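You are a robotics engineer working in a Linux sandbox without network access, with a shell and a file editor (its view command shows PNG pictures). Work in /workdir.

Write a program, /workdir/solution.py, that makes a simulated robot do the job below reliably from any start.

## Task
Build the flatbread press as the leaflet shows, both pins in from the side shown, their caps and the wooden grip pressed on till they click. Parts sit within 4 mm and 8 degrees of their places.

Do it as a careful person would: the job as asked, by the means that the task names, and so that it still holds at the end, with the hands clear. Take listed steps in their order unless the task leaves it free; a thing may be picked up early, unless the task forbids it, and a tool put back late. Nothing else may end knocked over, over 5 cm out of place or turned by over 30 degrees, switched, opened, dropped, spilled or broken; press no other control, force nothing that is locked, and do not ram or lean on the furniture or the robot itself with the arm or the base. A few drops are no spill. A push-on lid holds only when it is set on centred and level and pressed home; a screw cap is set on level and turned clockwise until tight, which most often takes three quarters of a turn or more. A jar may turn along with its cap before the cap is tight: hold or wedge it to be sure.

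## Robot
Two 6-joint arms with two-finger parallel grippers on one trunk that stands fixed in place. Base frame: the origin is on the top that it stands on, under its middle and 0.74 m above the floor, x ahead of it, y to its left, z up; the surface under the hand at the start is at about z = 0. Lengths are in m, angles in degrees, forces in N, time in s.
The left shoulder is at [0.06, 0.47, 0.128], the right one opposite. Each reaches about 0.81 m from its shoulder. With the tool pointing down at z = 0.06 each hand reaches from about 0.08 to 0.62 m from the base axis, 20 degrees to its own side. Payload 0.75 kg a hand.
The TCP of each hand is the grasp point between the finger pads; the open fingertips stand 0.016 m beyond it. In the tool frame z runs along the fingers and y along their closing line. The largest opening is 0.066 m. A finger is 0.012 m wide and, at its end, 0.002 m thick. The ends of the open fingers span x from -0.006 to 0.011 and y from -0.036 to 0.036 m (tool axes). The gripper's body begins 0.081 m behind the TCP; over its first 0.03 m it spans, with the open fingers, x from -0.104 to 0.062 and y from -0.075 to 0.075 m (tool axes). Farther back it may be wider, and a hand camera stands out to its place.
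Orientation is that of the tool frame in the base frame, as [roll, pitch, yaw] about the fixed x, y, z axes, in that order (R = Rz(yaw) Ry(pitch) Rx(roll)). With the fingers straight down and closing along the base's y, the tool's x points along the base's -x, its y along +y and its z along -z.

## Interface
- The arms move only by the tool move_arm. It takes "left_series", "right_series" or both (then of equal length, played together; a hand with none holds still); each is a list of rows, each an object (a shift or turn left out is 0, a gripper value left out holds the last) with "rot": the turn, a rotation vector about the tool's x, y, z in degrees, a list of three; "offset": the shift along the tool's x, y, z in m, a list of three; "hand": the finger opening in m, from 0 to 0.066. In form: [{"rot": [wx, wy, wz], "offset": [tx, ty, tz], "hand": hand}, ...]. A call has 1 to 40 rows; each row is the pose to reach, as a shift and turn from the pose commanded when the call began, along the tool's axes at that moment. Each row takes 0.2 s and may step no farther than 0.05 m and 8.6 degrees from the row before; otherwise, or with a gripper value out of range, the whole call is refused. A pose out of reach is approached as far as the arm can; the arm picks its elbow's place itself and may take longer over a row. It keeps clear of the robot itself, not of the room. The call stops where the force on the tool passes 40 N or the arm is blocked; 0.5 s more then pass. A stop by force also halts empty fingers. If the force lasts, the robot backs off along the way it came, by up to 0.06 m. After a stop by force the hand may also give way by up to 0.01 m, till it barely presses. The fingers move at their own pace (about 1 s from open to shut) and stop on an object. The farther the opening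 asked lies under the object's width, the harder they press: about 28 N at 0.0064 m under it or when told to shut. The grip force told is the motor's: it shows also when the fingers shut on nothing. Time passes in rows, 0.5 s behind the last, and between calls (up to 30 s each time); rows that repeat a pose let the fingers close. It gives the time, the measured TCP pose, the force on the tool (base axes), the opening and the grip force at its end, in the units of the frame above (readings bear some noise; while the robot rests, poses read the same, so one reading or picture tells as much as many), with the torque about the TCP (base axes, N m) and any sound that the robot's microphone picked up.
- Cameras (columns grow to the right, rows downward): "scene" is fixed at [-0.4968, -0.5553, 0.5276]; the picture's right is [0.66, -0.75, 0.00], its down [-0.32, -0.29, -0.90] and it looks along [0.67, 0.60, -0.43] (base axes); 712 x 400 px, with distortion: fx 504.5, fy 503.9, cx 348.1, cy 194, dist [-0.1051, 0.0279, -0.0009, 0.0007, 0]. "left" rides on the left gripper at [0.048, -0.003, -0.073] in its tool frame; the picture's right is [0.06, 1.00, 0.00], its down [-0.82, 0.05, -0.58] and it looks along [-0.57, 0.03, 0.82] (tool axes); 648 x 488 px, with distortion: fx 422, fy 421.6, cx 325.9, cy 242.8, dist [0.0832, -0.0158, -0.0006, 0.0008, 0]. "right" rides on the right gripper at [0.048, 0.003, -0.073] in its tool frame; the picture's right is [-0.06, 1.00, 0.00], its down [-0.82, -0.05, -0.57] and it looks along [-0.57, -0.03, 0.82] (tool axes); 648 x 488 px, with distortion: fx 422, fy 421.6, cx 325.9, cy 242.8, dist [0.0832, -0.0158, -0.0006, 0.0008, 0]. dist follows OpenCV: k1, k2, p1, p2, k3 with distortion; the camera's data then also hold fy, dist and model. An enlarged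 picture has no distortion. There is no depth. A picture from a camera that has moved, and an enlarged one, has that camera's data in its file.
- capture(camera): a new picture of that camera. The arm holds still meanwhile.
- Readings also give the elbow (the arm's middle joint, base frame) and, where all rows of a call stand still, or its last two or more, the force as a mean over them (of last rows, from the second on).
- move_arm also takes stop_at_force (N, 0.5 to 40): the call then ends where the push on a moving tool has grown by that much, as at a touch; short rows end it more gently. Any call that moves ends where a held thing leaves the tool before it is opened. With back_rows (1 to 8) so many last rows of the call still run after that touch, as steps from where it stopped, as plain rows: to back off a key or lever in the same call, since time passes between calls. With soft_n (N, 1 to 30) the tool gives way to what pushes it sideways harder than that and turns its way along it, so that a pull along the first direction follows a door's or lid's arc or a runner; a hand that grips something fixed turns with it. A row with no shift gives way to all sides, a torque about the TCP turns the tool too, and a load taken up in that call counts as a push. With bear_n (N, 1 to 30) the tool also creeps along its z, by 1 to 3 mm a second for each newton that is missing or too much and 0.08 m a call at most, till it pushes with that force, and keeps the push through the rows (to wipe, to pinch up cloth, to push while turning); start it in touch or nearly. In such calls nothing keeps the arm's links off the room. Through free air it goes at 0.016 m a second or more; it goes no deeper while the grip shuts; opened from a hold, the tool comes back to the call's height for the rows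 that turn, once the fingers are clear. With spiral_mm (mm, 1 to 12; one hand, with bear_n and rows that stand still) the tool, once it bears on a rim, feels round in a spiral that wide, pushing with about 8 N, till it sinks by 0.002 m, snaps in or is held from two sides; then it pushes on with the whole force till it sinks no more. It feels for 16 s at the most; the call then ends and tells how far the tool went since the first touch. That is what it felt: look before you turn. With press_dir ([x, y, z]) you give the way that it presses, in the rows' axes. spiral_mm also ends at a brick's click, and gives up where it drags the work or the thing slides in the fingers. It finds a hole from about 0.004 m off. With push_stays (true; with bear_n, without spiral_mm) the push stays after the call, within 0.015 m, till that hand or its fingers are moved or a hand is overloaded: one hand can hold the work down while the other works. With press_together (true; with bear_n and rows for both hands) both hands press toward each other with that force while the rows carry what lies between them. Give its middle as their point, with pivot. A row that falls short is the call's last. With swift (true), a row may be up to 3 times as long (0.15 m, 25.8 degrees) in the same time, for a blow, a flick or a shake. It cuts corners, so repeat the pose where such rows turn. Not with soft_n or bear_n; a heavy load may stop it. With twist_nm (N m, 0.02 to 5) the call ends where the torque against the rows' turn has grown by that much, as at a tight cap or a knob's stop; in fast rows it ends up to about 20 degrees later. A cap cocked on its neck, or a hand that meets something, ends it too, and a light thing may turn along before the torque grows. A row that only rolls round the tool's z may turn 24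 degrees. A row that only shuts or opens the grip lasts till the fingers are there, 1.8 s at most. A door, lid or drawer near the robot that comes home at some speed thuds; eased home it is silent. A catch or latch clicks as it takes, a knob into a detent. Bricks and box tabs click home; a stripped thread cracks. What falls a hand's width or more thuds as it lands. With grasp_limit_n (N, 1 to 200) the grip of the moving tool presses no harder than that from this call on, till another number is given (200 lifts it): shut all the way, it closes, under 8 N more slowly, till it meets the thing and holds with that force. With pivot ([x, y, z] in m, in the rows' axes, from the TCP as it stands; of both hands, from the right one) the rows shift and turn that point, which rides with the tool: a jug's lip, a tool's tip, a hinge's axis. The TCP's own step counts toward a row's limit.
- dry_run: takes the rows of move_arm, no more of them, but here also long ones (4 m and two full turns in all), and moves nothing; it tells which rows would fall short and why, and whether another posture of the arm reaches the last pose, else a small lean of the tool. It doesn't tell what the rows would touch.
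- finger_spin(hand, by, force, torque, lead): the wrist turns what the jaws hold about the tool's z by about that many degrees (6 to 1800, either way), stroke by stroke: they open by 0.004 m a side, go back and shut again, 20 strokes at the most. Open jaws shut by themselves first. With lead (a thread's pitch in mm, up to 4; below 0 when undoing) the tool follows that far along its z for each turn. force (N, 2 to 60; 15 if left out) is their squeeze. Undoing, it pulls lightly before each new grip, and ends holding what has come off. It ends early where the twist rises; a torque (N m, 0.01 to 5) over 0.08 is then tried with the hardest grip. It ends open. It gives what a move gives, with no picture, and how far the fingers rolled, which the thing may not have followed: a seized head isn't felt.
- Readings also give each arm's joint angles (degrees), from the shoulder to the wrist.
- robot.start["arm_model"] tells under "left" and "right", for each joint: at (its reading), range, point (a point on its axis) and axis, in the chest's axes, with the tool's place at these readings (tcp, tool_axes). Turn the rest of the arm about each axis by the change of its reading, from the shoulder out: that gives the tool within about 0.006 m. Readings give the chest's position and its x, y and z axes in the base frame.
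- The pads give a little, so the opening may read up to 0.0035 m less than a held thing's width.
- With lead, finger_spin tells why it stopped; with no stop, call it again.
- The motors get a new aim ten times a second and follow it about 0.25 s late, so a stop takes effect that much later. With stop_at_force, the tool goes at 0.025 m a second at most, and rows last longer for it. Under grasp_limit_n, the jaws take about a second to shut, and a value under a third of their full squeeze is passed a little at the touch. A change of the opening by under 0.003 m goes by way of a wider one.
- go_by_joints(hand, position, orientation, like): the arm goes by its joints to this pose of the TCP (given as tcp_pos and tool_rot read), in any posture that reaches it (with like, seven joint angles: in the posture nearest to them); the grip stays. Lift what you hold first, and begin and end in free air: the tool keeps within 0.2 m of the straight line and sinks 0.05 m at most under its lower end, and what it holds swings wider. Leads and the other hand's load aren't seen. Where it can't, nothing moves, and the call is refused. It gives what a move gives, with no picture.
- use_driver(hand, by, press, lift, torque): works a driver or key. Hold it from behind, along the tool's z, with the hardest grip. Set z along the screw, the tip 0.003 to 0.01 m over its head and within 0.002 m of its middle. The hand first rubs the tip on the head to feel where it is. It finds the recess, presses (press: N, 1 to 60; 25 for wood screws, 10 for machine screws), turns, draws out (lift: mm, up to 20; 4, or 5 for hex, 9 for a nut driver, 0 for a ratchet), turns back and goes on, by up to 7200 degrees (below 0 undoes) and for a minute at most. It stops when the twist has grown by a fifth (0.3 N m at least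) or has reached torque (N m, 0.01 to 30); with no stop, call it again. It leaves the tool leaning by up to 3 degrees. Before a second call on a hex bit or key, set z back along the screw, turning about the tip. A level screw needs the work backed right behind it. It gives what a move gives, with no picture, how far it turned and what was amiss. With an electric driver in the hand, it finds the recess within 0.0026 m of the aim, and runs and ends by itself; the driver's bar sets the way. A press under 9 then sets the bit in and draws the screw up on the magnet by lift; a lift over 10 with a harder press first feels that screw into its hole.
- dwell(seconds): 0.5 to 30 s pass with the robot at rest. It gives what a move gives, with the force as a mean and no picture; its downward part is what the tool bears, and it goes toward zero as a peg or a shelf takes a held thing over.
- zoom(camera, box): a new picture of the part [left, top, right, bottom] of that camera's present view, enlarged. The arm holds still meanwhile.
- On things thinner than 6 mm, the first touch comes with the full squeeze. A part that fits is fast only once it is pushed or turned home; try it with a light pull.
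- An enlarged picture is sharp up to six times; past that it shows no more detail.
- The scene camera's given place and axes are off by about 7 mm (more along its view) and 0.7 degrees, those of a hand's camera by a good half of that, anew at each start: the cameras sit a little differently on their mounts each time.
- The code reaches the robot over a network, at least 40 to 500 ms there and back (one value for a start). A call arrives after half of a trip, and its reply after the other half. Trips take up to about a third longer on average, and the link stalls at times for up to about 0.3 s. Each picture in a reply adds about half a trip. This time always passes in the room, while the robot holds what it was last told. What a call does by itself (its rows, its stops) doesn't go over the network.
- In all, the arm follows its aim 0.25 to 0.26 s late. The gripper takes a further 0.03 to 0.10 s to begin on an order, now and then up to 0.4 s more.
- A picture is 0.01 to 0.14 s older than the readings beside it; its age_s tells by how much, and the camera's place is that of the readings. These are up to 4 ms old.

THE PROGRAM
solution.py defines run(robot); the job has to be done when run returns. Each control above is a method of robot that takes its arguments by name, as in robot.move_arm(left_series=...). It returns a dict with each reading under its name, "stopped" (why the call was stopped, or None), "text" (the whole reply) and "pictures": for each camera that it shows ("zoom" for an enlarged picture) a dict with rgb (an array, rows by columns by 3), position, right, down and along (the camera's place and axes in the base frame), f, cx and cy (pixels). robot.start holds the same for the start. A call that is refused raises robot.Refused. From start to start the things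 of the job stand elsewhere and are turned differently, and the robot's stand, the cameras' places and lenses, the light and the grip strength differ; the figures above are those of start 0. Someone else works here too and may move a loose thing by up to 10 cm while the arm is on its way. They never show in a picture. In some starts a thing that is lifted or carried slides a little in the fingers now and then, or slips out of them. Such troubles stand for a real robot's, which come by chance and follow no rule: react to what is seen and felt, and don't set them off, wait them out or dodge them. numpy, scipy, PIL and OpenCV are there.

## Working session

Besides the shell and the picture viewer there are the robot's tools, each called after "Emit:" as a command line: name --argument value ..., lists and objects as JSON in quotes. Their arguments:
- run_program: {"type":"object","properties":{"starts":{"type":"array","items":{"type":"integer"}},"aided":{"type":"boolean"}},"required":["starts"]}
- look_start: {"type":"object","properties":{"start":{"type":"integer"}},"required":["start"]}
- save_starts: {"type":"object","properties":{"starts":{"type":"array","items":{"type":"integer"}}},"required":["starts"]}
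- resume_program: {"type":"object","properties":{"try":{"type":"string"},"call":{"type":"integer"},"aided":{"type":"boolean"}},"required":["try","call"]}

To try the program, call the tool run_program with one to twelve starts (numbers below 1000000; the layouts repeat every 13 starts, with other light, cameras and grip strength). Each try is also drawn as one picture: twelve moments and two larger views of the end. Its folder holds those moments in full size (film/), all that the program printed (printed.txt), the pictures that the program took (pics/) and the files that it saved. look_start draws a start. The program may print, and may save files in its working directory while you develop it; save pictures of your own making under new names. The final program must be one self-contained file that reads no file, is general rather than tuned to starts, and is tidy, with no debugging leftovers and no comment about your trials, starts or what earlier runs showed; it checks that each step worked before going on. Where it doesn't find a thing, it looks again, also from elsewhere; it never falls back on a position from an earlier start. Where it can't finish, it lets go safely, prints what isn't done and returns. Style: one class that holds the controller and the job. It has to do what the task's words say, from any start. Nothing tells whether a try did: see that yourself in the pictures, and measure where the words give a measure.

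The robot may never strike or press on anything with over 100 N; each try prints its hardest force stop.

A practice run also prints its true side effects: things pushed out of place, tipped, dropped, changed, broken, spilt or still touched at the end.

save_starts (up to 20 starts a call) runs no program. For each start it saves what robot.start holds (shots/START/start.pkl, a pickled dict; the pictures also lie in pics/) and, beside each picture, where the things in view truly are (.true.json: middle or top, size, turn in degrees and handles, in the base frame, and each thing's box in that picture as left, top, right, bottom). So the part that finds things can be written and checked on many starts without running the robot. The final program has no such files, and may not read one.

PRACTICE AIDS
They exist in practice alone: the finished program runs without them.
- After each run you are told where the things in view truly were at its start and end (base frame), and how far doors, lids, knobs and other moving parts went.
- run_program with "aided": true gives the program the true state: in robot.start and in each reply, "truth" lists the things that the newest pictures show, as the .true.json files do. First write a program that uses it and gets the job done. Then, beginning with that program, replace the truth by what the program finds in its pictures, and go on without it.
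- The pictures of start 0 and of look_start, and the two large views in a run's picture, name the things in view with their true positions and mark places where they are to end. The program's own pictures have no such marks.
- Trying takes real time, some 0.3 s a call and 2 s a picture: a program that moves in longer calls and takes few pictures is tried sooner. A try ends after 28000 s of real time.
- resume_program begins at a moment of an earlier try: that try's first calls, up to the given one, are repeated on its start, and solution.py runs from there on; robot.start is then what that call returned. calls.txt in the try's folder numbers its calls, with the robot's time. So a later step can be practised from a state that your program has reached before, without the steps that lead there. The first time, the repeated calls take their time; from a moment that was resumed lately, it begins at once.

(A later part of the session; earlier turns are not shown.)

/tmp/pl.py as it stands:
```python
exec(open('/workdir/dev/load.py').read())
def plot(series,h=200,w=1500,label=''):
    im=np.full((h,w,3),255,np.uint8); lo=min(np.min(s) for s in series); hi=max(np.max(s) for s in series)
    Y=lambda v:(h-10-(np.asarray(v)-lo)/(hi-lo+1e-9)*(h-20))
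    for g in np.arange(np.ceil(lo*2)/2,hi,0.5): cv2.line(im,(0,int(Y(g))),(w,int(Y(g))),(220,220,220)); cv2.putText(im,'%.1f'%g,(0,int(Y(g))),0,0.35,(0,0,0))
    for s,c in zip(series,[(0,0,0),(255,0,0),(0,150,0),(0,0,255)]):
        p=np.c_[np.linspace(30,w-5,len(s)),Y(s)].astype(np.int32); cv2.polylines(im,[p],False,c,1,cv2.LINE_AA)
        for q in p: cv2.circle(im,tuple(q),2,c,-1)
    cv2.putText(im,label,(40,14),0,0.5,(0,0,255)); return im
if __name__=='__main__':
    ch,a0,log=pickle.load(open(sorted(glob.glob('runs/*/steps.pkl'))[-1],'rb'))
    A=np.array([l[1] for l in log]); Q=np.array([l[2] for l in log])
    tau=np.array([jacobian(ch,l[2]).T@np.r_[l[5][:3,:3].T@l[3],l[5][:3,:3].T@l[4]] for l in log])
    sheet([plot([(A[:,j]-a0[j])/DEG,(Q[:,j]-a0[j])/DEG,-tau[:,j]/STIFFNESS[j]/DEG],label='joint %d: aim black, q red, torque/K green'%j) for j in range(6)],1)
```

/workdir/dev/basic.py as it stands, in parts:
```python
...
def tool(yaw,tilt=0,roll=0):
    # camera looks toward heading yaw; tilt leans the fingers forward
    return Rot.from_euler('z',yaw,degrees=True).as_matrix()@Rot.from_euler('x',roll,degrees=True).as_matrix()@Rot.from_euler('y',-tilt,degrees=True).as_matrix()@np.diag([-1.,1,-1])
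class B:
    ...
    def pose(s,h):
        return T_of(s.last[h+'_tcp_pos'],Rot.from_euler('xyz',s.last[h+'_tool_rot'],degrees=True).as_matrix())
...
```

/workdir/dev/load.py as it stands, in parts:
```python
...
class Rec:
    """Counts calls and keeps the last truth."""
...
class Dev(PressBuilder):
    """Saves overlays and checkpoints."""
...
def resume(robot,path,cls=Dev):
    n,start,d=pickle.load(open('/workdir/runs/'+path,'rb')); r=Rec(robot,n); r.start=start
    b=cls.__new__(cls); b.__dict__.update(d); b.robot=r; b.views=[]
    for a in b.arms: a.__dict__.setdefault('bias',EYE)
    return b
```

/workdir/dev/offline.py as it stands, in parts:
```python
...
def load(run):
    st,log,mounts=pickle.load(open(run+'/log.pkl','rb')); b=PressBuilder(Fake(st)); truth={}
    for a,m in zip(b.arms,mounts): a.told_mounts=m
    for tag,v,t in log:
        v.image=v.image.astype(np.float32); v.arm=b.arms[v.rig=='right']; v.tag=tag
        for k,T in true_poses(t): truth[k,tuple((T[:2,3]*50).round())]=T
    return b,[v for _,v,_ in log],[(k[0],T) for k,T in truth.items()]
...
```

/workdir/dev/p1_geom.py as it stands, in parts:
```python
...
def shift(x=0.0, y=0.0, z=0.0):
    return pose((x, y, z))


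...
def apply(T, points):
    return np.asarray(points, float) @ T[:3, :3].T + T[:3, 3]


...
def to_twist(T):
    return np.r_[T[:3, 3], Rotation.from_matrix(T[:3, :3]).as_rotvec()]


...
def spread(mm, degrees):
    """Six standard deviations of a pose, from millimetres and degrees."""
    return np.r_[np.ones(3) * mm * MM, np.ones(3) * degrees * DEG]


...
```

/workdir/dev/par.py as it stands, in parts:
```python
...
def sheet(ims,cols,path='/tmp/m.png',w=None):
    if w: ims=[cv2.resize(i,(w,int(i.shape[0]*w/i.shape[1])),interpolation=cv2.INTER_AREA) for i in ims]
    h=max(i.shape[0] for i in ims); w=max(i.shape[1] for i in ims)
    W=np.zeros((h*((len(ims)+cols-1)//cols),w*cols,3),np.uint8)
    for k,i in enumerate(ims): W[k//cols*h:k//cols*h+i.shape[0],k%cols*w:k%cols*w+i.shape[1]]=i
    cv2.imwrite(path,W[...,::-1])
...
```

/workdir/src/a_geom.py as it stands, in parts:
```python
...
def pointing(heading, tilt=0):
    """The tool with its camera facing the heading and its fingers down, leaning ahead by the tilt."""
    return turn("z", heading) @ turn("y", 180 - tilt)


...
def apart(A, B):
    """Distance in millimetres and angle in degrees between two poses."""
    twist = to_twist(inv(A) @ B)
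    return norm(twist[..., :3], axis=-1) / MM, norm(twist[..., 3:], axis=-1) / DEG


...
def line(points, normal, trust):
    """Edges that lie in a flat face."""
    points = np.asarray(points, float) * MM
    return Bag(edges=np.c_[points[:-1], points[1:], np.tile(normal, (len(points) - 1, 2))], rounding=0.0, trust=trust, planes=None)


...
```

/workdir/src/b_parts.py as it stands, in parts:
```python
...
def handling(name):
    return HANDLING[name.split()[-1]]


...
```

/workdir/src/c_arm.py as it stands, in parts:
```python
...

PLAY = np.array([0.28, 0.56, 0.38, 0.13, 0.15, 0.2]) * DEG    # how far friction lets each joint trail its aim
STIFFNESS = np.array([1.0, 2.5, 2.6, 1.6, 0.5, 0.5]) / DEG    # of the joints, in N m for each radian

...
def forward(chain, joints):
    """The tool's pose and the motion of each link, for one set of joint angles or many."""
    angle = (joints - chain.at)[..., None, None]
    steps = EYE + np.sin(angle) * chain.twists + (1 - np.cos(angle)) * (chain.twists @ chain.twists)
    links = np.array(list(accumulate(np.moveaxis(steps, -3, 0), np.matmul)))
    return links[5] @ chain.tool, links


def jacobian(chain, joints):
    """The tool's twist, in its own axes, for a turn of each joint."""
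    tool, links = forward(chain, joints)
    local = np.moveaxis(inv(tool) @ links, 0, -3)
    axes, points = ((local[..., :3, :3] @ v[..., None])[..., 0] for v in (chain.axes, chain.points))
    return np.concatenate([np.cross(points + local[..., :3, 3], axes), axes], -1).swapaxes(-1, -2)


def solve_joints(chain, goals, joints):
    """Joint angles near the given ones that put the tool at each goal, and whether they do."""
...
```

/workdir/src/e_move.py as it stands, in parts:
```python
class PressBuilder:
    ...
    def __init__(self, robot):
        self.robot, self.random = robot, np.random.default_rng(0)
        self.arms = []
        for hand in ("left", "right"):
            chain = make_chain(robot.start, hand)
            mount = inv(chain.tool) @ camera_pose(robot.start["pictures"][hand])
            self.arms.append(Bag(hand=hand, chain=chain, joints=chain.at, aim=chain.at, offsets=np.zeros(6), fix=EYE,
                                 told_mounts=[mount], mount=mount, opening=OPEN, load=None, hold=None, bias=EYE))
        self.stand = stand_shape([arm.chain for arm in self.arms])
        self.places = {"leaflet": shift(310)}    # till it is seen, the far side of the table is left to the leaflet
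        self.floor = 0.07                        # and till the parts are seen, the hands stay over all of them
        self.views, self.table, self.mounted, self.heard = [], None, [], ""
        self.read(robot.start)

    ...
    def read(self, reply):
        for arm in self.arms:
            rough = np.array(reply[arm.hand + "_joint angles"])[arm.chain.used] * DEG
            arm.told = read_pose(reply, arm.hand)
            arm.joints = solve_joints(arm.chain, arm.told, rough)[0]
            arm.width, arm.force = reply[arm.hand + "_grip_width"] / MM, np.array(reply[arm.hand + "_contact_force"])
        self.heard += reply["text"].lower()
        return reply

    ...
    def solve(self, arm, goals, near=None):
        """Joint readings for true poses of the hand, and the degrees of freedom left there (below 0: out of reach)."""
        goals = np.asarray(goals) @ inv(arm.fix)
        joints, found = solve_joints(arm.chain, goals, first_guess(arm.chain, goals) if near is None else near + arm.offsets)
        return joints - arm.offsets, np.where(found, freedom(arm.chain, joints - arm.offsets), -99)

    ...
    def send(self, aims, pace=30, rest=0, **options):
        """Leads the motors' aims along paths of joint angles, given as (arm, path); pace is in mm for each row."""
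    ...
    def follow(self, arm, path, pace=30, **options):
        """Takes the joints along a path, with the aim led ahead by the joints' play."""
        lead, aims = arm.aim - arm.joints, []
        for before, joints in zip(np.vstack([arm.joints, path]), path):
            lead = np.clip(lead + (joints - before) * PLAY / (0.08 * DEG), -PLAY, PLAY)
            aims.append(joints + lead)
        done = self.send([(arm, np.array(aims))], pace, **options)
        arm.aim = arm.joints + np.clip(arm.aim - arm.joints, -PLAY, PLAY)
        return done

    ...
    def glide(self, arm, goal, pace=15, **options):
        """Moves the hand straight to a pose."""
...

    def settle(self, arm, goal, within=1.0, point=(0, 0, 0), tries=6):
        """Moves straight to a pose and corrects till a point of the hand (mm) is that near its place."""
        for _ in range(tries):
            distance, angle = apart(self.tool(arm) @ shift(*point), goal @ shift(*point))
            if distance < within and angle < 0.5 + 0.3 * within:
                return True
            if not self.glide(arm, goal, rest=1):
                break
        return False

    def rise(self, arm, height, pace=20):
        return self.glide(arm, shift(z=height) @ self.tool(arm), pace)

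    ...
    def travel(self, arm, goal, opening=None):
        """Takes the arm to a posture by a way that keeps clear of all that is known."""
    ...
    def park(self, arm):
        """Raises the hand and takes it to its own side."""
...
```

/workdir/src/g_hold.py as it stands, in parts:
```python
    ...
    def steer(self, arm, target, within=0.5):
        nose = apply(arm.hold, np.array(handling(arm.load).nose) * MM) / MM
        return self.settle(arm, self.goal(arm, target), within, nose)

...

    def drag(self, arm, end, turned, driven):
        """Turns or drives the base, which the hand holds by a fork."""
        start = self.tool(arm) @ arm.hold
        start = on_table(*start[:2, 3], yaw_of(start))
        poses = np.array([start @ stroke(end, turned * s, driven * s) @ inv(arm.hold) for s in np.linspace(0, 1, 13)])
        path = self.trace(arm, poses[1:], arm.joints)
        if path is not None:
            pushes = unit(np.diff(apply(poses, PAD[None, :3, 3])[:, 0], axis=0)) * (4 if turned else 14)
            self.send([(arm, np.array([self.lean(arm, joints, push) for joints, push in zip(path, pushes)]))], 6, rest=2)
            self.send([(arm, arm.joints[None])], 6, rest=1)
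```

View /tmp/m.png

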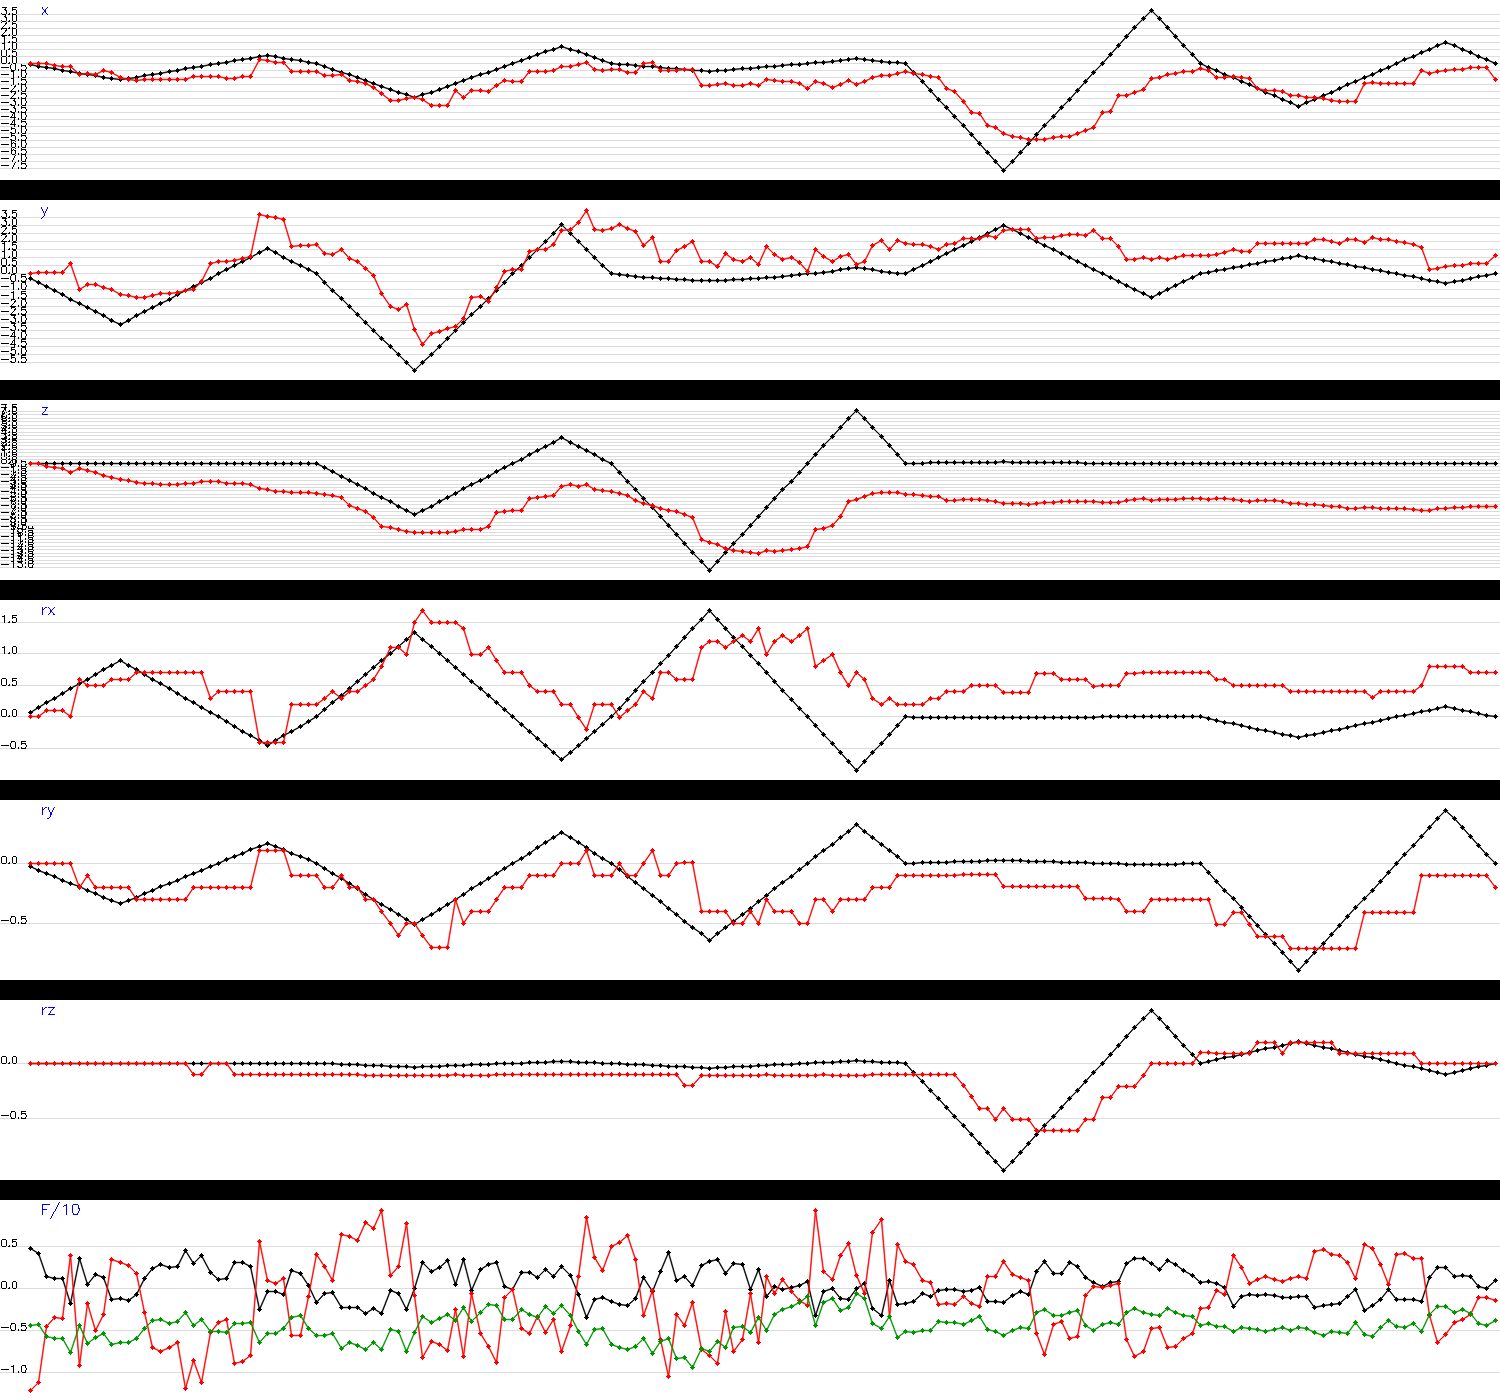

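```bash
cd /workdir; cat > solution.py <<'E'
exec(open('/workdir/dev/load.py').read())
def run(robot):
    b=resume(robot,'014_start3/ck_over.pkl')
    L,R=b.arms; rng=np.random.default_rng(1)
    nose=apply(L.hold,np.array((FORK,0,LUG_HOLE))*MM)
    at=lambda q=None: apply(b.tool(L,q),nose)
    def moved(d): return solve_joints(L.chain,pose(d)@forward(L.chain,L.aim)[0],L.aim)[0]
    def c1(goal,g):
        b.send([(L,moved(g*(goal-at()))[None])])
    def c2(goal,share,g=1.0):
        P=PLAY*share; L.aim=L.joints+np.clip(L.aim-L.joints,-P,P)
        A=np.array([moved(v*MM)-L.aim for v in np.eye(3)]).T; N=np.array([at(L.joints+v*1e-4)-at() for v in np.eye(6)]).T/1e-4/MM
        want=g*(goal-at())/MM; e=L.aim-L.joints
        def miss(d):
            x=e+A@d
            return np.r_[N@(x-0.93*np.clip(x,-P,P)-0.07*e*0)-want,0.04*d]
        d=least_squares(miss,want).x
        b.send([(L,moved(d*MM)[None])])
    c0=at()+(0,0,0.004)
    for name,f in (('c1 1.0',lambda g:c1(g,1.0)),('c2 .5',lambda g:c2(g,0.5)),('c2 .8',lambda g:c2(g,0.8)),('c2 1.1 g.7',lambda g:c2(g,1.1,0.7))):
        print(name); rng=np.random.default_rng(1)
        for k in range(6):
            goal=c0+rng.uniform(-2.5,2.5,3)*MM; es=[norm(at()-goal)/MM]
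            for i in range(10):
                f(goal); es.append(norm(at()-goal)/MM)
            print('   ',' '.join('%.1f'%e for e in es))
E
```

```text
(no output)
```

Emit:
resume_program --try "014_start3" --call 162

```text
start 3: the program ran to its end; ended at 611 s after 240 calls; force stops 0; side effects: pr plate is still touched; picture: runs/019_start3/film.png
truly, at the start (base frame, m): press base middle [0.191, -0.023, 0.033], turned -96.0 degrees; press plate middle [0.26, 0.329, 0.013], turned -103.0 degrees; press lever middle [0.124, -0.165, 0.008], turned -100.0 degrees; hinge pin middle [0.058, -0.276, 0.016], turned 0.0 degrees; hinge pin middle [0.122, -0.276, 0.016], turned 0.0 degrees; wooden grip middle [0.341, -0.208, 0.012], turned -97.0 degrees; pin cap middle [0.03, 0.128, 0.01], turned -42.0 degrees; pin cap middle [0.147, 0.188, 0.01], turned -20.0 degrees
truly, at the end (base frame, m): press base middle [0.229, 0.013, 0.033], turned -89.0 degrees; press plate middle [0.244, 0.013, 0.077], turned -89.0 degrees; press lever middle [0.124, -0.165, 0.008], turned -100.0 degrees; hinge pin middle [0.058, -0.276, 0.016], turned 0.0 degrees; hinge pin middle [0.122, -0.276, 0.016], turned 0.0 degrees; wooden grip middle [0.341, -0.208, 0.012], turned -97.0 degrees; pin cap middle [0.03, 0.128, 0.01], turned -42.0 degrees; pin cap middle [0.147, 0.188, 0.01], turned -20.0 degrees; leaflet middle [0.512, 0.0, 0.133], turned -93.0 degrees
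c1 1.0
    3.2 1.6 1.3 1.4 1.4 1.1 1.4 1.6 2.2 1.2 1.2
    3.5 4.1 5.8 5.9 3.4 4.1 3.1 3.6 4.1 2.3 3.4
    4.1 4.4 5.9 2.9 3.3 4.1 2.6 3.3 4.3 3.6 4.9
    7.0 3.7 5.8 6.7 2.3 4.3 5.4 2.2 3.3 3.7 3.2
    3.4 4.8 5.8 6.3 5.1 5.7 5.1 5.4 6.5 2.3 2.7
    4.7 4.2 7.5 5.4 4.4 6.2 5.4 5.6 7.3 3.9 4.5
c2 .5
    5.0 2.9 3.6 1.8 2.3 3.3 4.5 1.1 1.1 2.3 2.5
    6.4 6.5 5.2 1.3 0.5 0.8 1.2 1.5 1.5 2.1 1.3
    1.1 0.9 1.0 0.4 0.4 0.4 0.5 0.5 0.5 0.5 1.4
    4.0 6.1 6.2 1.2 1.7 2.1 2.4 1.0 0.9 0.8 1.0
    2.2 1.4 1.4 1.6 2.2 1.0 0.7 0.9 0.7 0.9 0.9
    2.8 3.2 1.6 0.5 1.5 1.4 1.6 1.2 1.9 1.9 2.2
c2 .8
    3.7 5.5 3.7 0.5 0.9 1.5 1.7 1.8 0.5 0.7 0.6
    3.6 2.4 4.6 5.0 0.8 0.9 1.0 1.1 1.2 1.4 2.9
    3.2 4.2 0.5 1.2 1.4 1.1 1.3 0.9 0.8 0.8 0.8
    4.8 7.0 5.2 1.3 1.7 2.9 3.3 1.5 2.3 2.2 1.1
    2.4 2.4 2.2 2.5 3.1 1.4 1.0 0.4 0.3 0.9 0.9
    4.1 2.3 2.0 1.0 1.2 1.1 0.9 0.8 0.7 0.4 0.4
c2 1.1 g.7
    4.2 4.0 3.9 2.3 2.4 1.2 1.3 1.1 1.0 1.1 1.3
    4.0 3.7 2.2 1.1 1.3 1.4 0.9 0.2 0.5 0.4 0.4
    0.8 0.7 0.7 0.6 1.0 0.4 0.3 0.7 1.1 1.3 1.0
    4.9 3.6 4.2 2.5 1.6 1.9 1.2 0.7 0.8 0.9 1.0
    2.5 2.6 2.6 2.8 3.3 3.5 3.5 1.6 1.4 0.8 1.1
    4.1 2.6 0.9 0.3 0.5 1.1 1.1 0.7 0.1 0.2 0.2
```

```bash
cd /workdir; cat > solution.py <<'E'
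exec(open('/workdir/dev/load.py').read())
def run(robot):
    b=resume(robot,'014_start3/ck_over.pkl')
    L,R=b.arms; rng=np.random.default_rng(2); log=[]
    def note():
        r=b.robot.last
        log.append(dict(aim=L.aim.copy(),q=L.joints.copy(),told=L.told.copy(),**{k:v for k,v in r.items() if k.startswith('left_') or k=='t'}))
    def moved(d): return solve_joints(L.chain,pose(d)@forward(L.chain,L.aim)[0],L.aim)[0]
    b.read(b.robot.dwell(seconds=30)); note(); off=np.zeros(3); v=np.zeros(3)
    for k in range(330):
        amp=(0.7,1.5,3)[k//30%3]
        d=rng.normal(size=3)*amp-0.12*off if k%5<4 else np.zeros(3); off+=d
        b.send([(L,moved(d*MM)[None])],rest=2*(k>=180)); note()
    pickle.dump((L.chain,log),open('id.pkl','wb'))
E
cat > /tmp/pl4.py <<'E'
__name__='x'; exec(open('/tmp/pl.py').read())
ch,log=pickle.load(open(sorted(glob.glob('runs/*/id.pkl'))[-1],'rb'))
log=log[int(sys.argv[1]):int(sys.argv[2])]
A=np.array([l['aim'] for l in log])/DEG; Q=np.array([l['left_joint angles'] for l in log])[:,ch.used]
tau=np.array([jacobian(ch,l['q']).T@np.r_[l['told'][:3,:3].T@l['left_contact_force'],l['told'][:3,:3].T@l['left_moment']] for l in log])
sheet([plot([A[:,j]-A[:,j].mean(),Q[:,j]-Q[:,j].mean()]+([-(tau[:,j]-tau[:,j].mean())/STIFFNESS[j]/DEG] if j<3 else []),h=280,label='joint %d'%j) for j in (0,1,2,4)],1)
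E
```

```text
(no output)
```

Emit:
resume_program --try "014_start3" --call 162

```text
start 3: the program ran to its end; ended at 802 s after 331 calls; force stops 0; side effects: pr plate is still touched; picture: runs/020_start3/film.png
truly, at the start (base frame, m): press base middle [0.191, -0.023, 0.033], turned -96.0 degrees; press plate middle [0.26, 0.329, 0.013], turned -103.0 degrees; press lever middle [0.124, -0.165, 0.008], turned -100.0 degrees; hinge pin middle [0.058, -0.276, 0.016], turned 0.0 degrees; hinge pin middle [0.122, -0.276, 0.016], turned 0.0 degrees; wooden grip middle [0.341, -0.208, 0.012], turned -97.0 degrees; pin cap middle [0.03, 0.128, 0.01], turned -42.0 degrees; pin cap middle [0.147, 0.188, 0.01], turned -20.0 degrees
truly, at the end (base frame, m): press base middle [0.229, 0.013, 0.033], turned -89.0 degrees; press plate middle [0.246, 0.014, 0.087], turned -89.0 degrees; press lever middle [0.124, -0.165, 0.008], turned -100.0 degrees; hinge pin middle [0.058, -0.276, 0.016], turned 0.0 degrees; hinge pin middle [0.122, -0.276, 0.016], turned 0.0 degrees; wooden grip middle [0.341, -0.208, 0.012], turned -97.0 degrees; pin cap middle [0.03, 0.128, 0.01], turned -42.0 degrees; pin cap middle [0.147, 0.188, 0.01], turned -20.0 degrees; leaflet middle [0.512, 0.0, 0.133], turned -93.0 degrees
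```

```bash
cd /workdir; python3 /tmp/pl4.py 0 100
```

```text
(no output)
```

View /tmp/m.png

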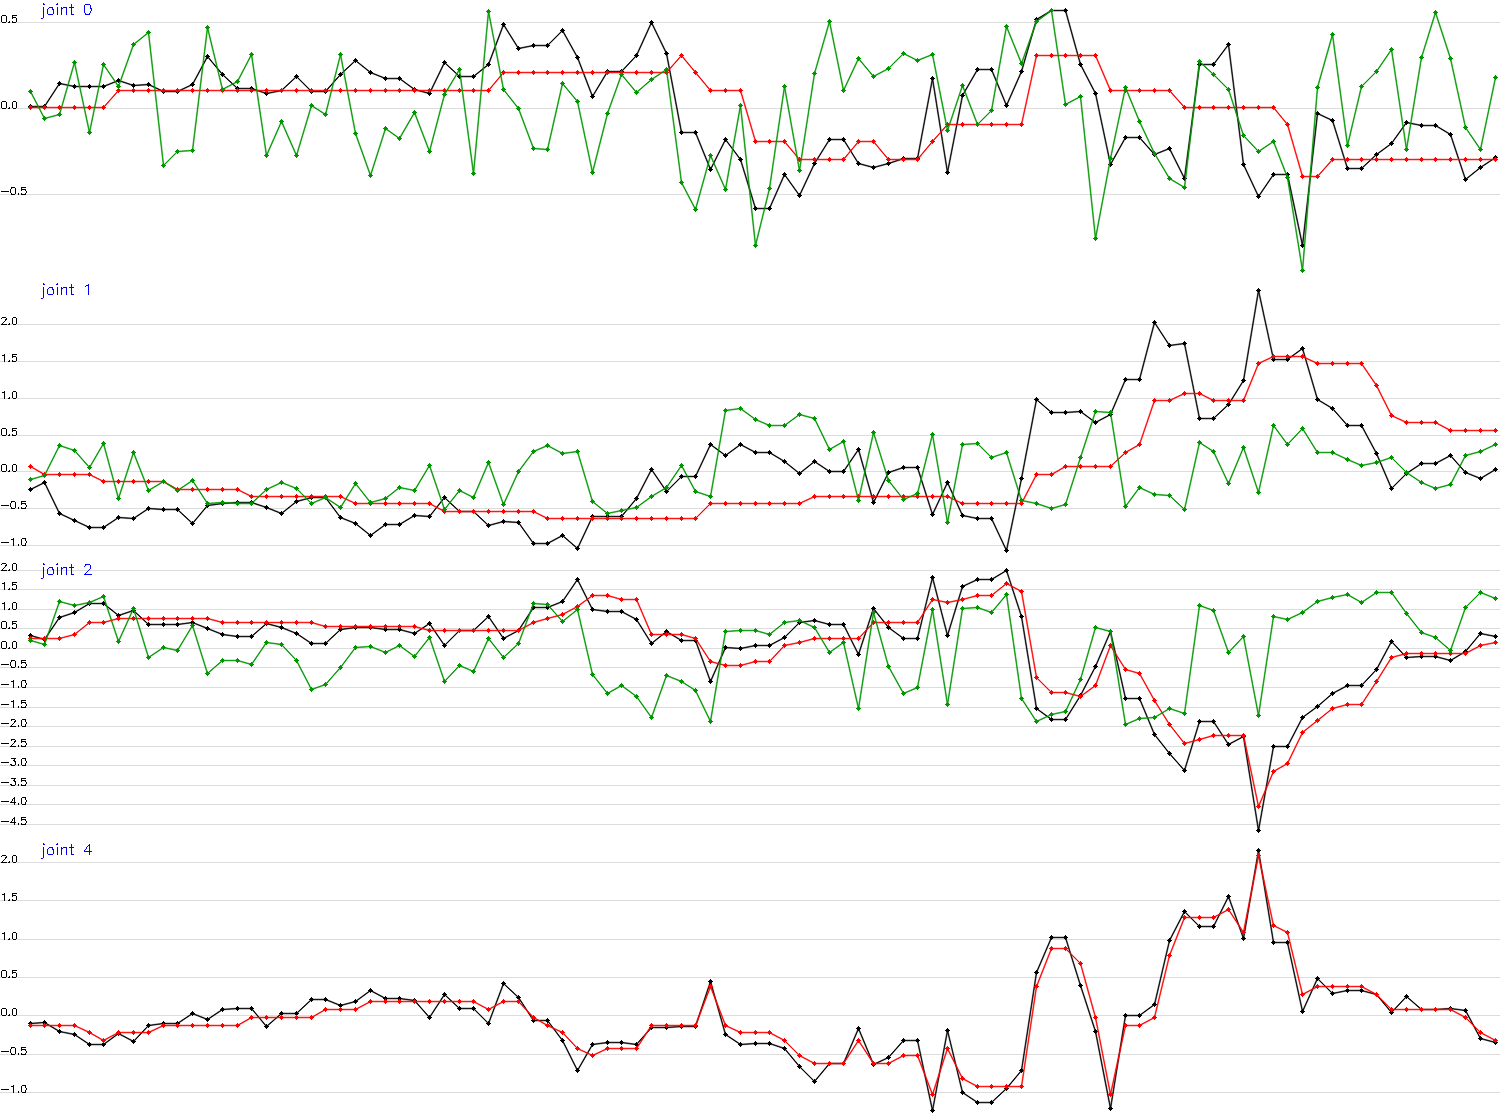

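```bash
cd /workdir; cat > /tmp/pl5.py <<'E'
__name__='x'; exec(open('/tmp/pl.py').read())
ch,log=pickle.load(open(sorted(glob.glob('runs/*/id.pkl'))[-1],'rb'))
A=np.array([l['aim'] for l in log])/DEG; t=np.array([l['t'] for l in log])
def fuse(l):
    q0=np.array(l['left_joint angles'])[ch.used]*DEG
    return q0,l['q']
Q0=np.array([fuse(l)[0] for l in log])/DEG; Q1=np.array([fuse(l)[1] for l in log])/DEG
print('bias',(Q1-Q0).mean(0),'sd',(Q1-Q0).std(0))
Q0=Q0+(Q1-Q0).mean(0); Q=[]
for l,q in zip(log,Q0*DEG):
    W=1/spread(0.03,0.03); J=jacobian(ch,q)*W[:,None]; r=to_twist(inv(forward(ch,q)[0])@l['told'])*W
    Q.append(q+np.linalg.solve(J.T@J+np.eye(6)/(0.03*DEG)**2,J.T@r))
Q=np.array(Q)/DEG
ims=[]
for j in range(6):
    x=A[1:,j]-Q[:-1,j]; y=np.diff(Q[:,j]); dt=np.diff(t)
    def model(p): e=x-p[0]; c=np.clip(e,-p[1],p[1]); return (e-c)*p[3]+c*p[2]*dt
    r=least_squares(lambda p:model(p)-y,[x.mean(),PLAY[j]/DEG,0.05,1]); print(j,'off,P,rate,gain',r.x,'res sd %.3f'%r.fun.std())
    im=np.full((400,520,3),255,np.uint8); s=(200,100,100,400,200,300)[j]
    cv2.line(im,(0,200),(520,200),(200,200,200)); cv2.line(im,(260,0),(260,400),(200,200,200))
    for k,(a,b) in enumerate(zip(x-r.x[0],y)):
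        da=A[k+1,j]-A[k,j]
        cv2.circle(im,(int(260+a*s),int(200-b*s)),2,(255,0,0) if da>0.01 else (0,0,255) if da<-0.01 else (0,160,0),-1)
    cv2.putText(im,'joint %d, %d px/deg'%(j,s),(5,15),0,0.5,(0,0,0)); ims.append(im)
sheet(ims,3)
E
python3 /tmp/pl5.py
```

```text
bias [ 0.007  0.008  0.009 -0.009 -0.033 -0.009] sd [0.033 0.046 0.064 0.033 0.058 0.047]
0 off,P,rate,gain [0.156 0.399 0.033 1.195] res sd 0.024
1 off,P,rate,gain [0.771 0.984 0.03  1.078] res sd 0.027
2 off,P,rate,gain [-0.646  0.616  0.101  0.996] res sd 0.075
3 off,P,rate,gain [0.013 0.161 0.258 1.   ] res sd 0.016
4 off,P,rate,gain [0.266 0.187 0.204 0.99 ] res sd 0.061
5 off,P,rate,gain [0.118 0.315 0.01  0.919] res sd 0.027
```

View /tmp/m.png

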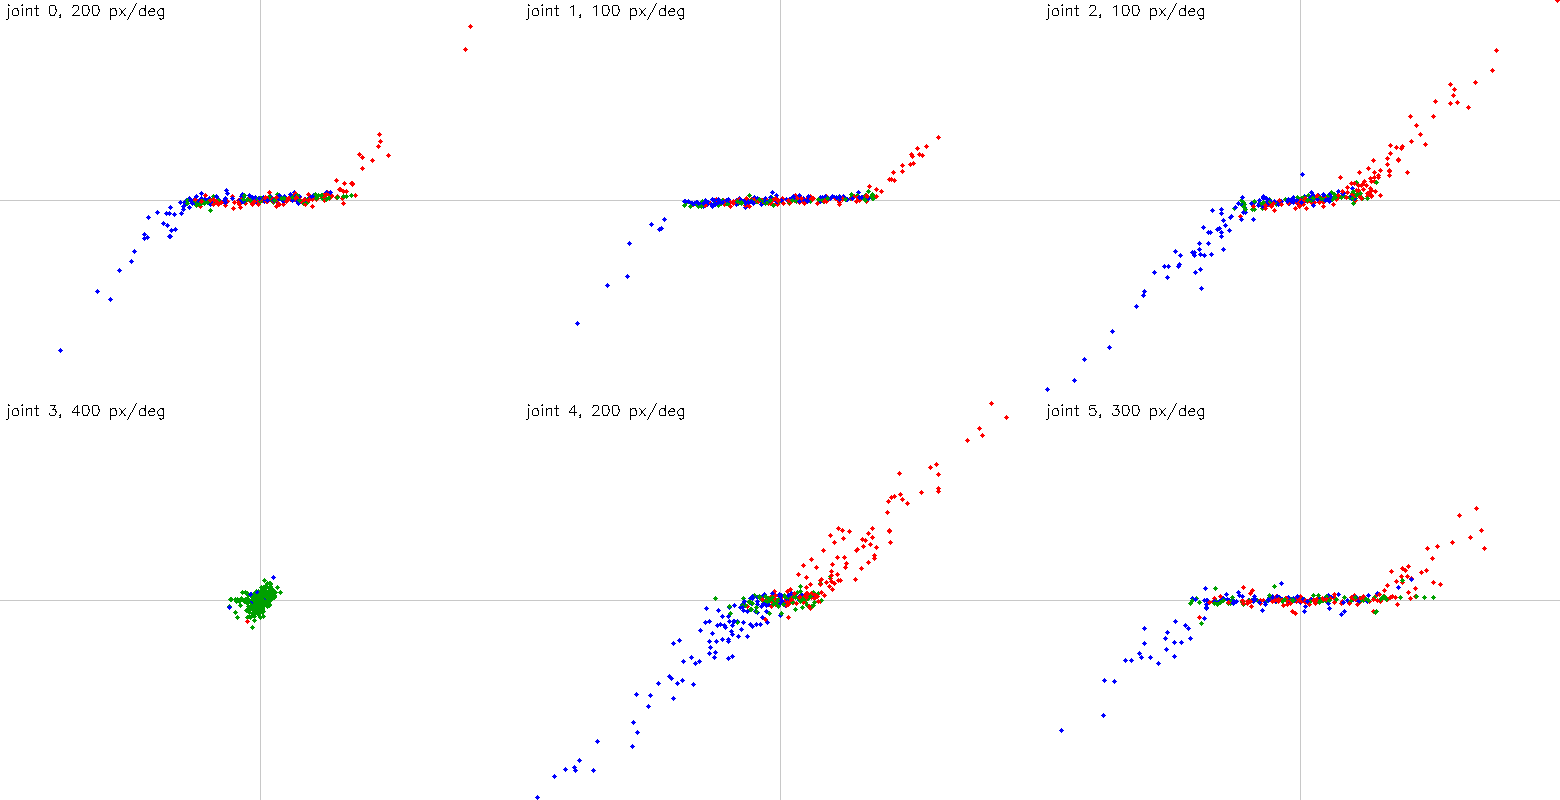

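```bash
cd /workdir; cat > solution.py <<'E'
exec(open('/workdir/dev/load.py').read())
def run(robot):
    b=Dev(Rec(robot)); out=[]
    for arm in b.arms: b.park(arm)
    for arm in b.arms:
        x0,y0,_=arm.chain.points[0]; s=np.sign(y0)
        for r,z,tilt in ((0.25,0.14,-10),(0.35,0.14,0),(0.45,0.14,0),(0.55,0.14,0),(0.55,0.16,40),(0.45,0.16,40)):
            T=pose((x0+r*0.33,y0-s*r*0.944,z))@pointing(-71*s,tilt)
            q,free=b.solve(arm,T); b.travel(arm,q); a0=arm.aim.copy(); E=[]
            for sg in (1,-1,1,-1):
                b.send([(arm,(a0+sg*np.array([1.5,1.8,-1.8,1.5,1.5,1.5])*DEG)[None])],pace=6,rest=1); E.append((arm.aim-arm.joints)/DEG)
            E=np.array(E); P=np.abs(E[1]+E[3]-2*E[2])/4
            print(arm.hand[0],r,tilt,'P',P.round(2),'q',(q/DEG).round()[[1,2,4]]); out.append((arm.hand,arm.chain,q,P,E))
            arm.aim=arm.joints+np.clip(arm.aim-arm.joints,-PLAY,PLAY)
        b.park(arm)
    pickle.dump(out,open('play.pkl','wb'))
E
```

```text
(no output)
```

Emit:
run_program --starts '[3,14,15]'

```text
start 3: the program ran to its end; ended at 144 s after 64 calls; force stops 0; side effects: none; picture: runs/021_start3/film.png
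truly, at the start (base frame, m): press base middle [0.191, -0.023, 0.033], turned -96.0 degrees; press plate middle [0.26, 0.329, 0.013], turned -103.0 degrees; press lever middle [0.124, -0.165, 0.008], turned -100.0 degrees; hinge pin middle [0.058, -0.276, 0.016], turned 0.0 degrees; hinge pin middle [0.122, -0.276, 0.016], turned 0.0 degrees; wooden grip middle [0.341, -0.208, 0.012], turned -97.0 degrees; pin cap middle [0.03, 0.128, 0.01], turned -42.0 degrees; pin cap middle [0.147, 0.188, 0.01], turned -20.0 degrees
truly, at the end (base frame, m): press base middle [0.191, -0.023, 0.033], turned -96.0 degrees; press plate middle [0.26, 0.329, 0.013], turned -103.0 degrees; press lever middle [0.124, -0.165, 0.008], turned -100.0 degrees; hinge pin middle [0.058, -0.276, 0.016], turned 0.0 degrees; hinge pin middle [0.122, -0.276, 0.016], turned 0.0 degrees; wooden grip middle [0.341, -0.208, 0.012], turned -97.0 degrees; pin cap middle [0.03, 0.128, 0.01], turned -42.0 degrees; pin cap middle [0.147, 0.188, 0.01], turned -20.0 degrees
l 0.25 -10 P [0.38 0.33 0.4  0.14 0.12 0.47] q [-11. 120.  81.]
l 0.35 0 P [0.33 0.65 0.53 0.09 0.17 0.35] q [  1. 106.  73.]
l 0.45 0 P [0.24 0.58 0.27 0.27 0.04 0.34] q [19. 81. 80.]
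l 0.55 0 P [0.33 0.59 0.18 0.15 0.3  0.4 ] q [44. 38. 97.]
l 0.55 40 P [0.25 0.63 0.42 0.41 0.09 0.17] q [15. 92. 33.]
l 0.45 40 P [0.15 0.51 0.5  0.66 0.21 0.43] q [ -3. 116.  27.]
r 0.25 -10 P [0.28 0.5  0.48 0.1  0.18 0.28] q [-11. 120.  81.]
r 0.35 0 P [0.18 0.55 0.48 0.29 0.17 0.22] q [  1. 106.  73.]
r 0.45 0 P [0.18 0.62 0.4  0.22 0.09 0.14] q [19. 81. 80.]
r 0.55 0 P [0.21 0.78 0.21 0.2  0.02 0.18] q [44. 38. 98.]
r 0.55 40 P [0.19 0.63 0.37 0.27 0.09 0.12] q [15. 92. 33.]
r 0.45 40 P [0.16 0.52 0.48 0.24 0.24 0.08] q [ -3. 116.  27.]

start 14: the program ran to its end; ended at 126 s after 64 calls; force stops 0; side effects: none; picture: runs/021_start14/film.png
truly, at the start (base frame, m): press base middle [0.238, 0.03, 0.033], turned -27.0 degrees; press plate middle [0.129, -0.239, 0.013], turned -28.0 degrees; press lever middle [0.135, 0.212, 0.008], turned 91.0 degrees; hinge pin middle [0.292, 0.326, 0.016], turned 180.0 degrees; hinge pin middle [0.228, 0.326, 0.016], turned 180.0 degrees; wooden grip middle [0.086, 0.299, 0.012], turned 76.0 degrees; pin cap middle [0.313, -0.191, 0.01], turned 180.0 degrees; pin cap middle [0.327, -0.256, 0.01], turned 167.0 degrees
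truly, at the end (base frame, m): press base middle [0.238, 0.03, 0.033], turned -27.0 degrees; press plate middle [0.129, -0.239, 0.013], turned -28.0 degrees; press lever middle [0.135, 0.212, 0.008], turned 91.0 degrees; hinge pin middle [0.292, 0.326, 0.016], turned 180.0 degrees; hinge pin middle [0.228, 0.326, 0.016], turned 180.0 degrees; wooden grip middle [0.086, 0.299, 0.012], turned 76.0 degrees; pin cap middle [0.313, -0.191, 0.01], turned 180.0 degrees; pin cap middle [0.327, -0.256, 0.01], turned 167.0 degrees
l 0.25 -10 P [0.25 0.39 0.42 0.18 0.14 0.21] q [-11. 120.  81.]
l 0.35 0 P [0.24 0.51 0.36 0.23 0.12 0.36] q [  1. 106.  73.]
l 0.45 0 P [0.28 0.8  0.55 0.21 0.35 0.2 ] q [19. 81. 80.]
l 0.55 0 P [0.2  0.79 0.24 0.19 0.04 0.18] q [44. 38. 98.]
l 0.55 40 P [0.22 0.67 0.46 0.35 0.19 0.05] q [15. 92. 33.]
l 0.45 40 P [0.23 0.56 0.4  0.42 0.01 0.06] q [ -3. 116.  27.]
r 0.25 -10 P [0.32 0.49 0.61 0.14 0.21 0.19] q [-11. 120.  81.]
r 0.35 0 P [0.32 0.57 0.57 0.12 0.2  0.31] q [  1. 106.  73.]
r 0.45 0 P [0.27 0.71 0.54 0.14 0.15 0.36] q [19. 81. 80.]
r 0.55 0 P [0.29 0.63 0.09 0.15 0.09 0.19] q [44. 38. 98.]
r 0.55 40 P [0.28 0.64 0.51 0.13 0.16 0.2 ] q [15. 92. 33.]
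r 0.45 40 P [0.29 0.55 0.59 0.39 0.23 0.03] q [ -3. 116.  27.]

start 15: the program ran to its end; ended at 137 s after 64 calls; force stops 0; side effects: none; picture: runs/021_start15/film.png
truly, at the start (base frame, m): press base middle [0.194, -0.005, 0.033], turned 87.0 degrees; press plate middle [0.123, -0.289, 0.013], turned -104.0 degrees; press lever middle [0.127, 0.145, 0.008], turned 97.0 degrees; hinge pin middle [0.242, 0.326, 0.016], turned 180.0 degrees; hinge pin middle [0.178, 0.326, 0.016], turned 180.0 degrees; wooden grip middle [-0.041, 0.261, 0.012], turned 124.0 degrees; pin cap middle [0.262, -0.176, 0.01], turned -166.0 degrees; pin cap middle [0.324, -0.174, 0.01], turned -159.0 degrees
truly, at the end (base frame, m): press base middle [0.194, -0.005, 0.033], turned 87.0 degrees; press plate middle [0.123, -0.289, 0.013], turned -104.0 degrees; press lever middle [0.127, 0.145, 0.008], turned 97.0 degrees; hinge pin middle [0.242, 0.326, 0.016], turned 180.0 degrees; hinge pin middle [0.178, 0.326, 0.016], turned 180.0 degrees; wooden grip middle [-0.041, 0.261, 0.012], turned 124.0 degrees; pin cap middle [0.262, -0.176, 0.01], turned -166.0 degrees; pin cap middle [0.324, -0.174, 0.01], turned -159.0 degrees
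l 0.25 -10 P [0.49 0.5  0.57 0.1  0.23 0.4 ] q [-11. 120.  81.]
l 0.35 0 P [0.33 0.42 0.24 0.14 0.01 0.25] q [  1. 106.  73.]
l 0.45 0 P [0.22 0.74 0.49 0.21 0.13 0.16] q [19. 81. 80.]
l 0.55 0 P [0.27 0.76 0.21 0.15 0.05 0.16] q [45. 38. 98.]
l 0.55 40 P [0.15 0.57 0.3  0.46 0.02 0.22] q [15. 92. 33.]
l 0.45 40 P [0.25 0.57 0.41 0.3  0.04 0.11] q [ -3. 116.  27.]
r 0.25 -10 P [0.29 0.51 0.43 0.23 0.08 0.4 ] q [-11. 120.  81.]
r 0.35 0 P [0.38 0.7  0.54 0.22 0.24 0.26] q [  1. 106.  73.]
r 0.45 0 P [0.2  0.56 0.35 0.25 0.08 0.16] q [19. 81. 80.]
r 0.55 0 P [0.31 0.56 0.14 0.07 0.18 0.31] q [44. 38. 98.]
r 0.55 40 P [0.41 0.63 0.32 0.27 0.04 0.38] q [15. 92. 33.]
r 0.45 40 P [0.17 0.61 0.37 0.51 0.04 0.19] q [ -3. 116.  27.]
```

```bash
cd /workdir; python3 - <<'E'
p='/workdir/src/c_arm.py'; s=open(p).read()
s=s.replace("PLAY = np.array([0.28, 0.56, 0.38, 0.13, 0.15, 0.2]) * DEG    # how far friction lets each joint trail its aim\n",
"PLAY = np.array([0.3, 0.65, 0.46, 0.18, 0.15, 0.25]) * DEG    # how far friction lets each joint trail its aim\nCREEP = np.array([0.035, 0.03, 0.08, 0.2, 0.15, 0.01])        # share of that lag that it makes up in a second\n")
s+='''

def yielded(lead, play, seconds):
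    """How far joints turn whose aims lead them by so much."""
    return lead - np.clip(lead, -play, play) * (1 - CREEP) ** seconds
'''
open(p,'w').write(s)
p='/workdir/src/e_move.py'; s=open(p).read()
s=s.replace("load=None, hold=None, bias=EYE))","load=None, hold=None, bias=EYE, drag=None))")
s=s.replace('''            arm.joints = solve_joints(arm.chain, arm.told, rough)[0]
''','''            weights = 1 / spread(1, 1)
            J = weights[:, None] * jacobian(arm.chain, rough)
            miss = weights * to_twist(inv(forward(arm.chain, rough)[0]) @ arm.told)
            arm.joints = rough + np.linalg.solve(J.T @ J + np.eye(6) / DEG ** 2, J.T @ miss)
''')
s=s.replace('''        self.heard += reply''','''        self.time = reply["t"]
        self.heard += reply''')
s=s.replace('''        done = self.send([(arm, np.array(aims))], pace, **options)
''','''        done, arm.drag = self.send([(arm, np.array(aims))], pace, **options), None
''')
a=s.index("    def settle("); b=s.index("    def rise(")
s=s[:a]+'''    def inch(self, arm, point, goal):
        """One fine step that brings a point of the hand toward a place.

        Each joint's lead and play are kept as a cloud of guesses, which every step's outcome narrows.
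        """
        if arm.drag is None:
            play = PLAY * np.exp(self.random.normal(0.12, 0.25, (500, 6)))
            lead = play * np.clip((arm.aim - arm.joints) / PLAY + self.random.normal(0, 0.4, play.shape), -1, 1)
            arm.drag = Bag(play=play, offset=lead - arm.aim + arm.joints, joints=arm.joints, time=self.time)
        drag, aimed = arm.drag, forward(arm.chain, arm.aim)[0]
        lead, here = drag.offset + arm.aim - arm.joints, apply(self.tool(arm), point)
        per_shift = inv(jacobian(arm.chain, arm.aim))[:, :3] @ aimed[:3, :3].T * MM
        per_turn = (apply(self.tool(arm, arm.joints + 1e-4 * np.eye(6)), [point])[:, 0] - here) / 1e-4 / MM

        def misses(step):
            turns = yielded(lead + per_shift @ step, drag.play, 1.2)
            return np.r_[turns.mean(0) @ per_turn - (goal - here) / MM, turns.std(0) * norm(per_turn, axis=1), 0.02 * step]

        step = min((least_squares(misses, gain * (goal - here) / MM, diff_step=0.02) for gain in (1, 3)), key=lambda result: result.cost).x
        before, aim = arm.joints, solve_joints(arm.chain, shift(*step) @ aimed, arm.aim)[0]
        done = self.send([(arm, aim[None])])
        surprise = (arm.joints - before - yielded(drag.offset + aim - before, drag.play, 1.2)) / (np.array([3, 3, 7, 5, 7, 5]) * 0.01 * DEG)
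        for j, weights in enumerate((1 + surprise.T ** 2 / 6) ** -3.5):
            kept = self.random.choice(len(weights), len(weights), p=weights / weights.sum())
            drag.offset[:, j], drag.play[:, j] = drag.offset[kept, j], drag.play[kept, j]
        drag.offset += self.random.normal(0, 0.025 * DEG, lead.shape)
        drag.play *= np.exp(self.random.normal(0, 0.03, lead.shape))
        return done

    def settle(self, arm, goal, within=1.0, point=np.zeros(3), tries=10):
        """Moves straight to a pose, and corrects till a point of the hand is within so many mm of its place."""
        for attempt in range(tries):
            distance, angle = apart(self.tool(arm) @ pose(point), goal @ pose(point))
            if attempt < 2 and (distance > 6 or angle > 1.0):
                done = self.glide(arm, goal, rest=1)
            elif distance > within:
                done = self.inch(arm, point, apply(goal, point))
            else:
                return True
            if not done:
                break
        return False

'''+s[b:]
open(p,'w').write(s)
p='/workdir/src/g_hold.py'; s=open(p).read()
s=s.replace("np.array(handling(arm.load).nose) * MM) / MM","np.array(handling(arm.load).nose) * MM)")
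s=s.replace("    def drag(self,","    def haul(self,")
open(p,'w').write(s)
p='/workdir/dev/load.py'; s=open(p).read()
s=s.replace("a.__dict__.setdefault('bias',EYE)","a.__dict__.setdefault('bias',EYE); a.__dict__.setdefault('drag',None)\n    b.time=0")
open(p,'w').write(s)
E
cat > solution.py <<'E'
exec(open('/workdir/dev/load.py').read())
def run(robot):
    b=resume(robot,'014_start3/ck_over.pkl')
    L,R=b.arms; rng=np.random.default_rng(1)
    for arm,nose in ((L,apply(L.hold,np.array((FORK,0,LUG_HOLE))*MM)),(R,np.array([-0.05,0,0.02]))):
        at=lambda: apply(b.tool(arm),nose)
        c0=at()+(0,0,0.004)
        for k in range(8):
            if k%2==0: b.rise(arm,15); b.rise(arm,-15)
            goal=c0+rng.uniform(-2.5,2.5,3)*MM; es=[norm(at()-goal)/MM]
            for i in range(9):
                b.inch(arm,nose,goal); es.append(norm(at()-goal)/MM)
            print('   ',' '.join('%.1f'%e for e in es), (arm.drag.play.mean(0)/DEG).round(2))
        for d in ((0,0,-1.5),(0,1.5,0),(0,-1.5,0),(1.5,0,0)):
            es=[]
            for i in range(7):
                goal=goal+np.array(d)*MM; b.inch(arm,nose,goal); es.append((at()-goal)/MM)
            print(d,' '.join('%.1f,%.1f,%.1f '%tuple(e) for e in es))
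    print(time.process_time())
E
```

```text
(no output)
```

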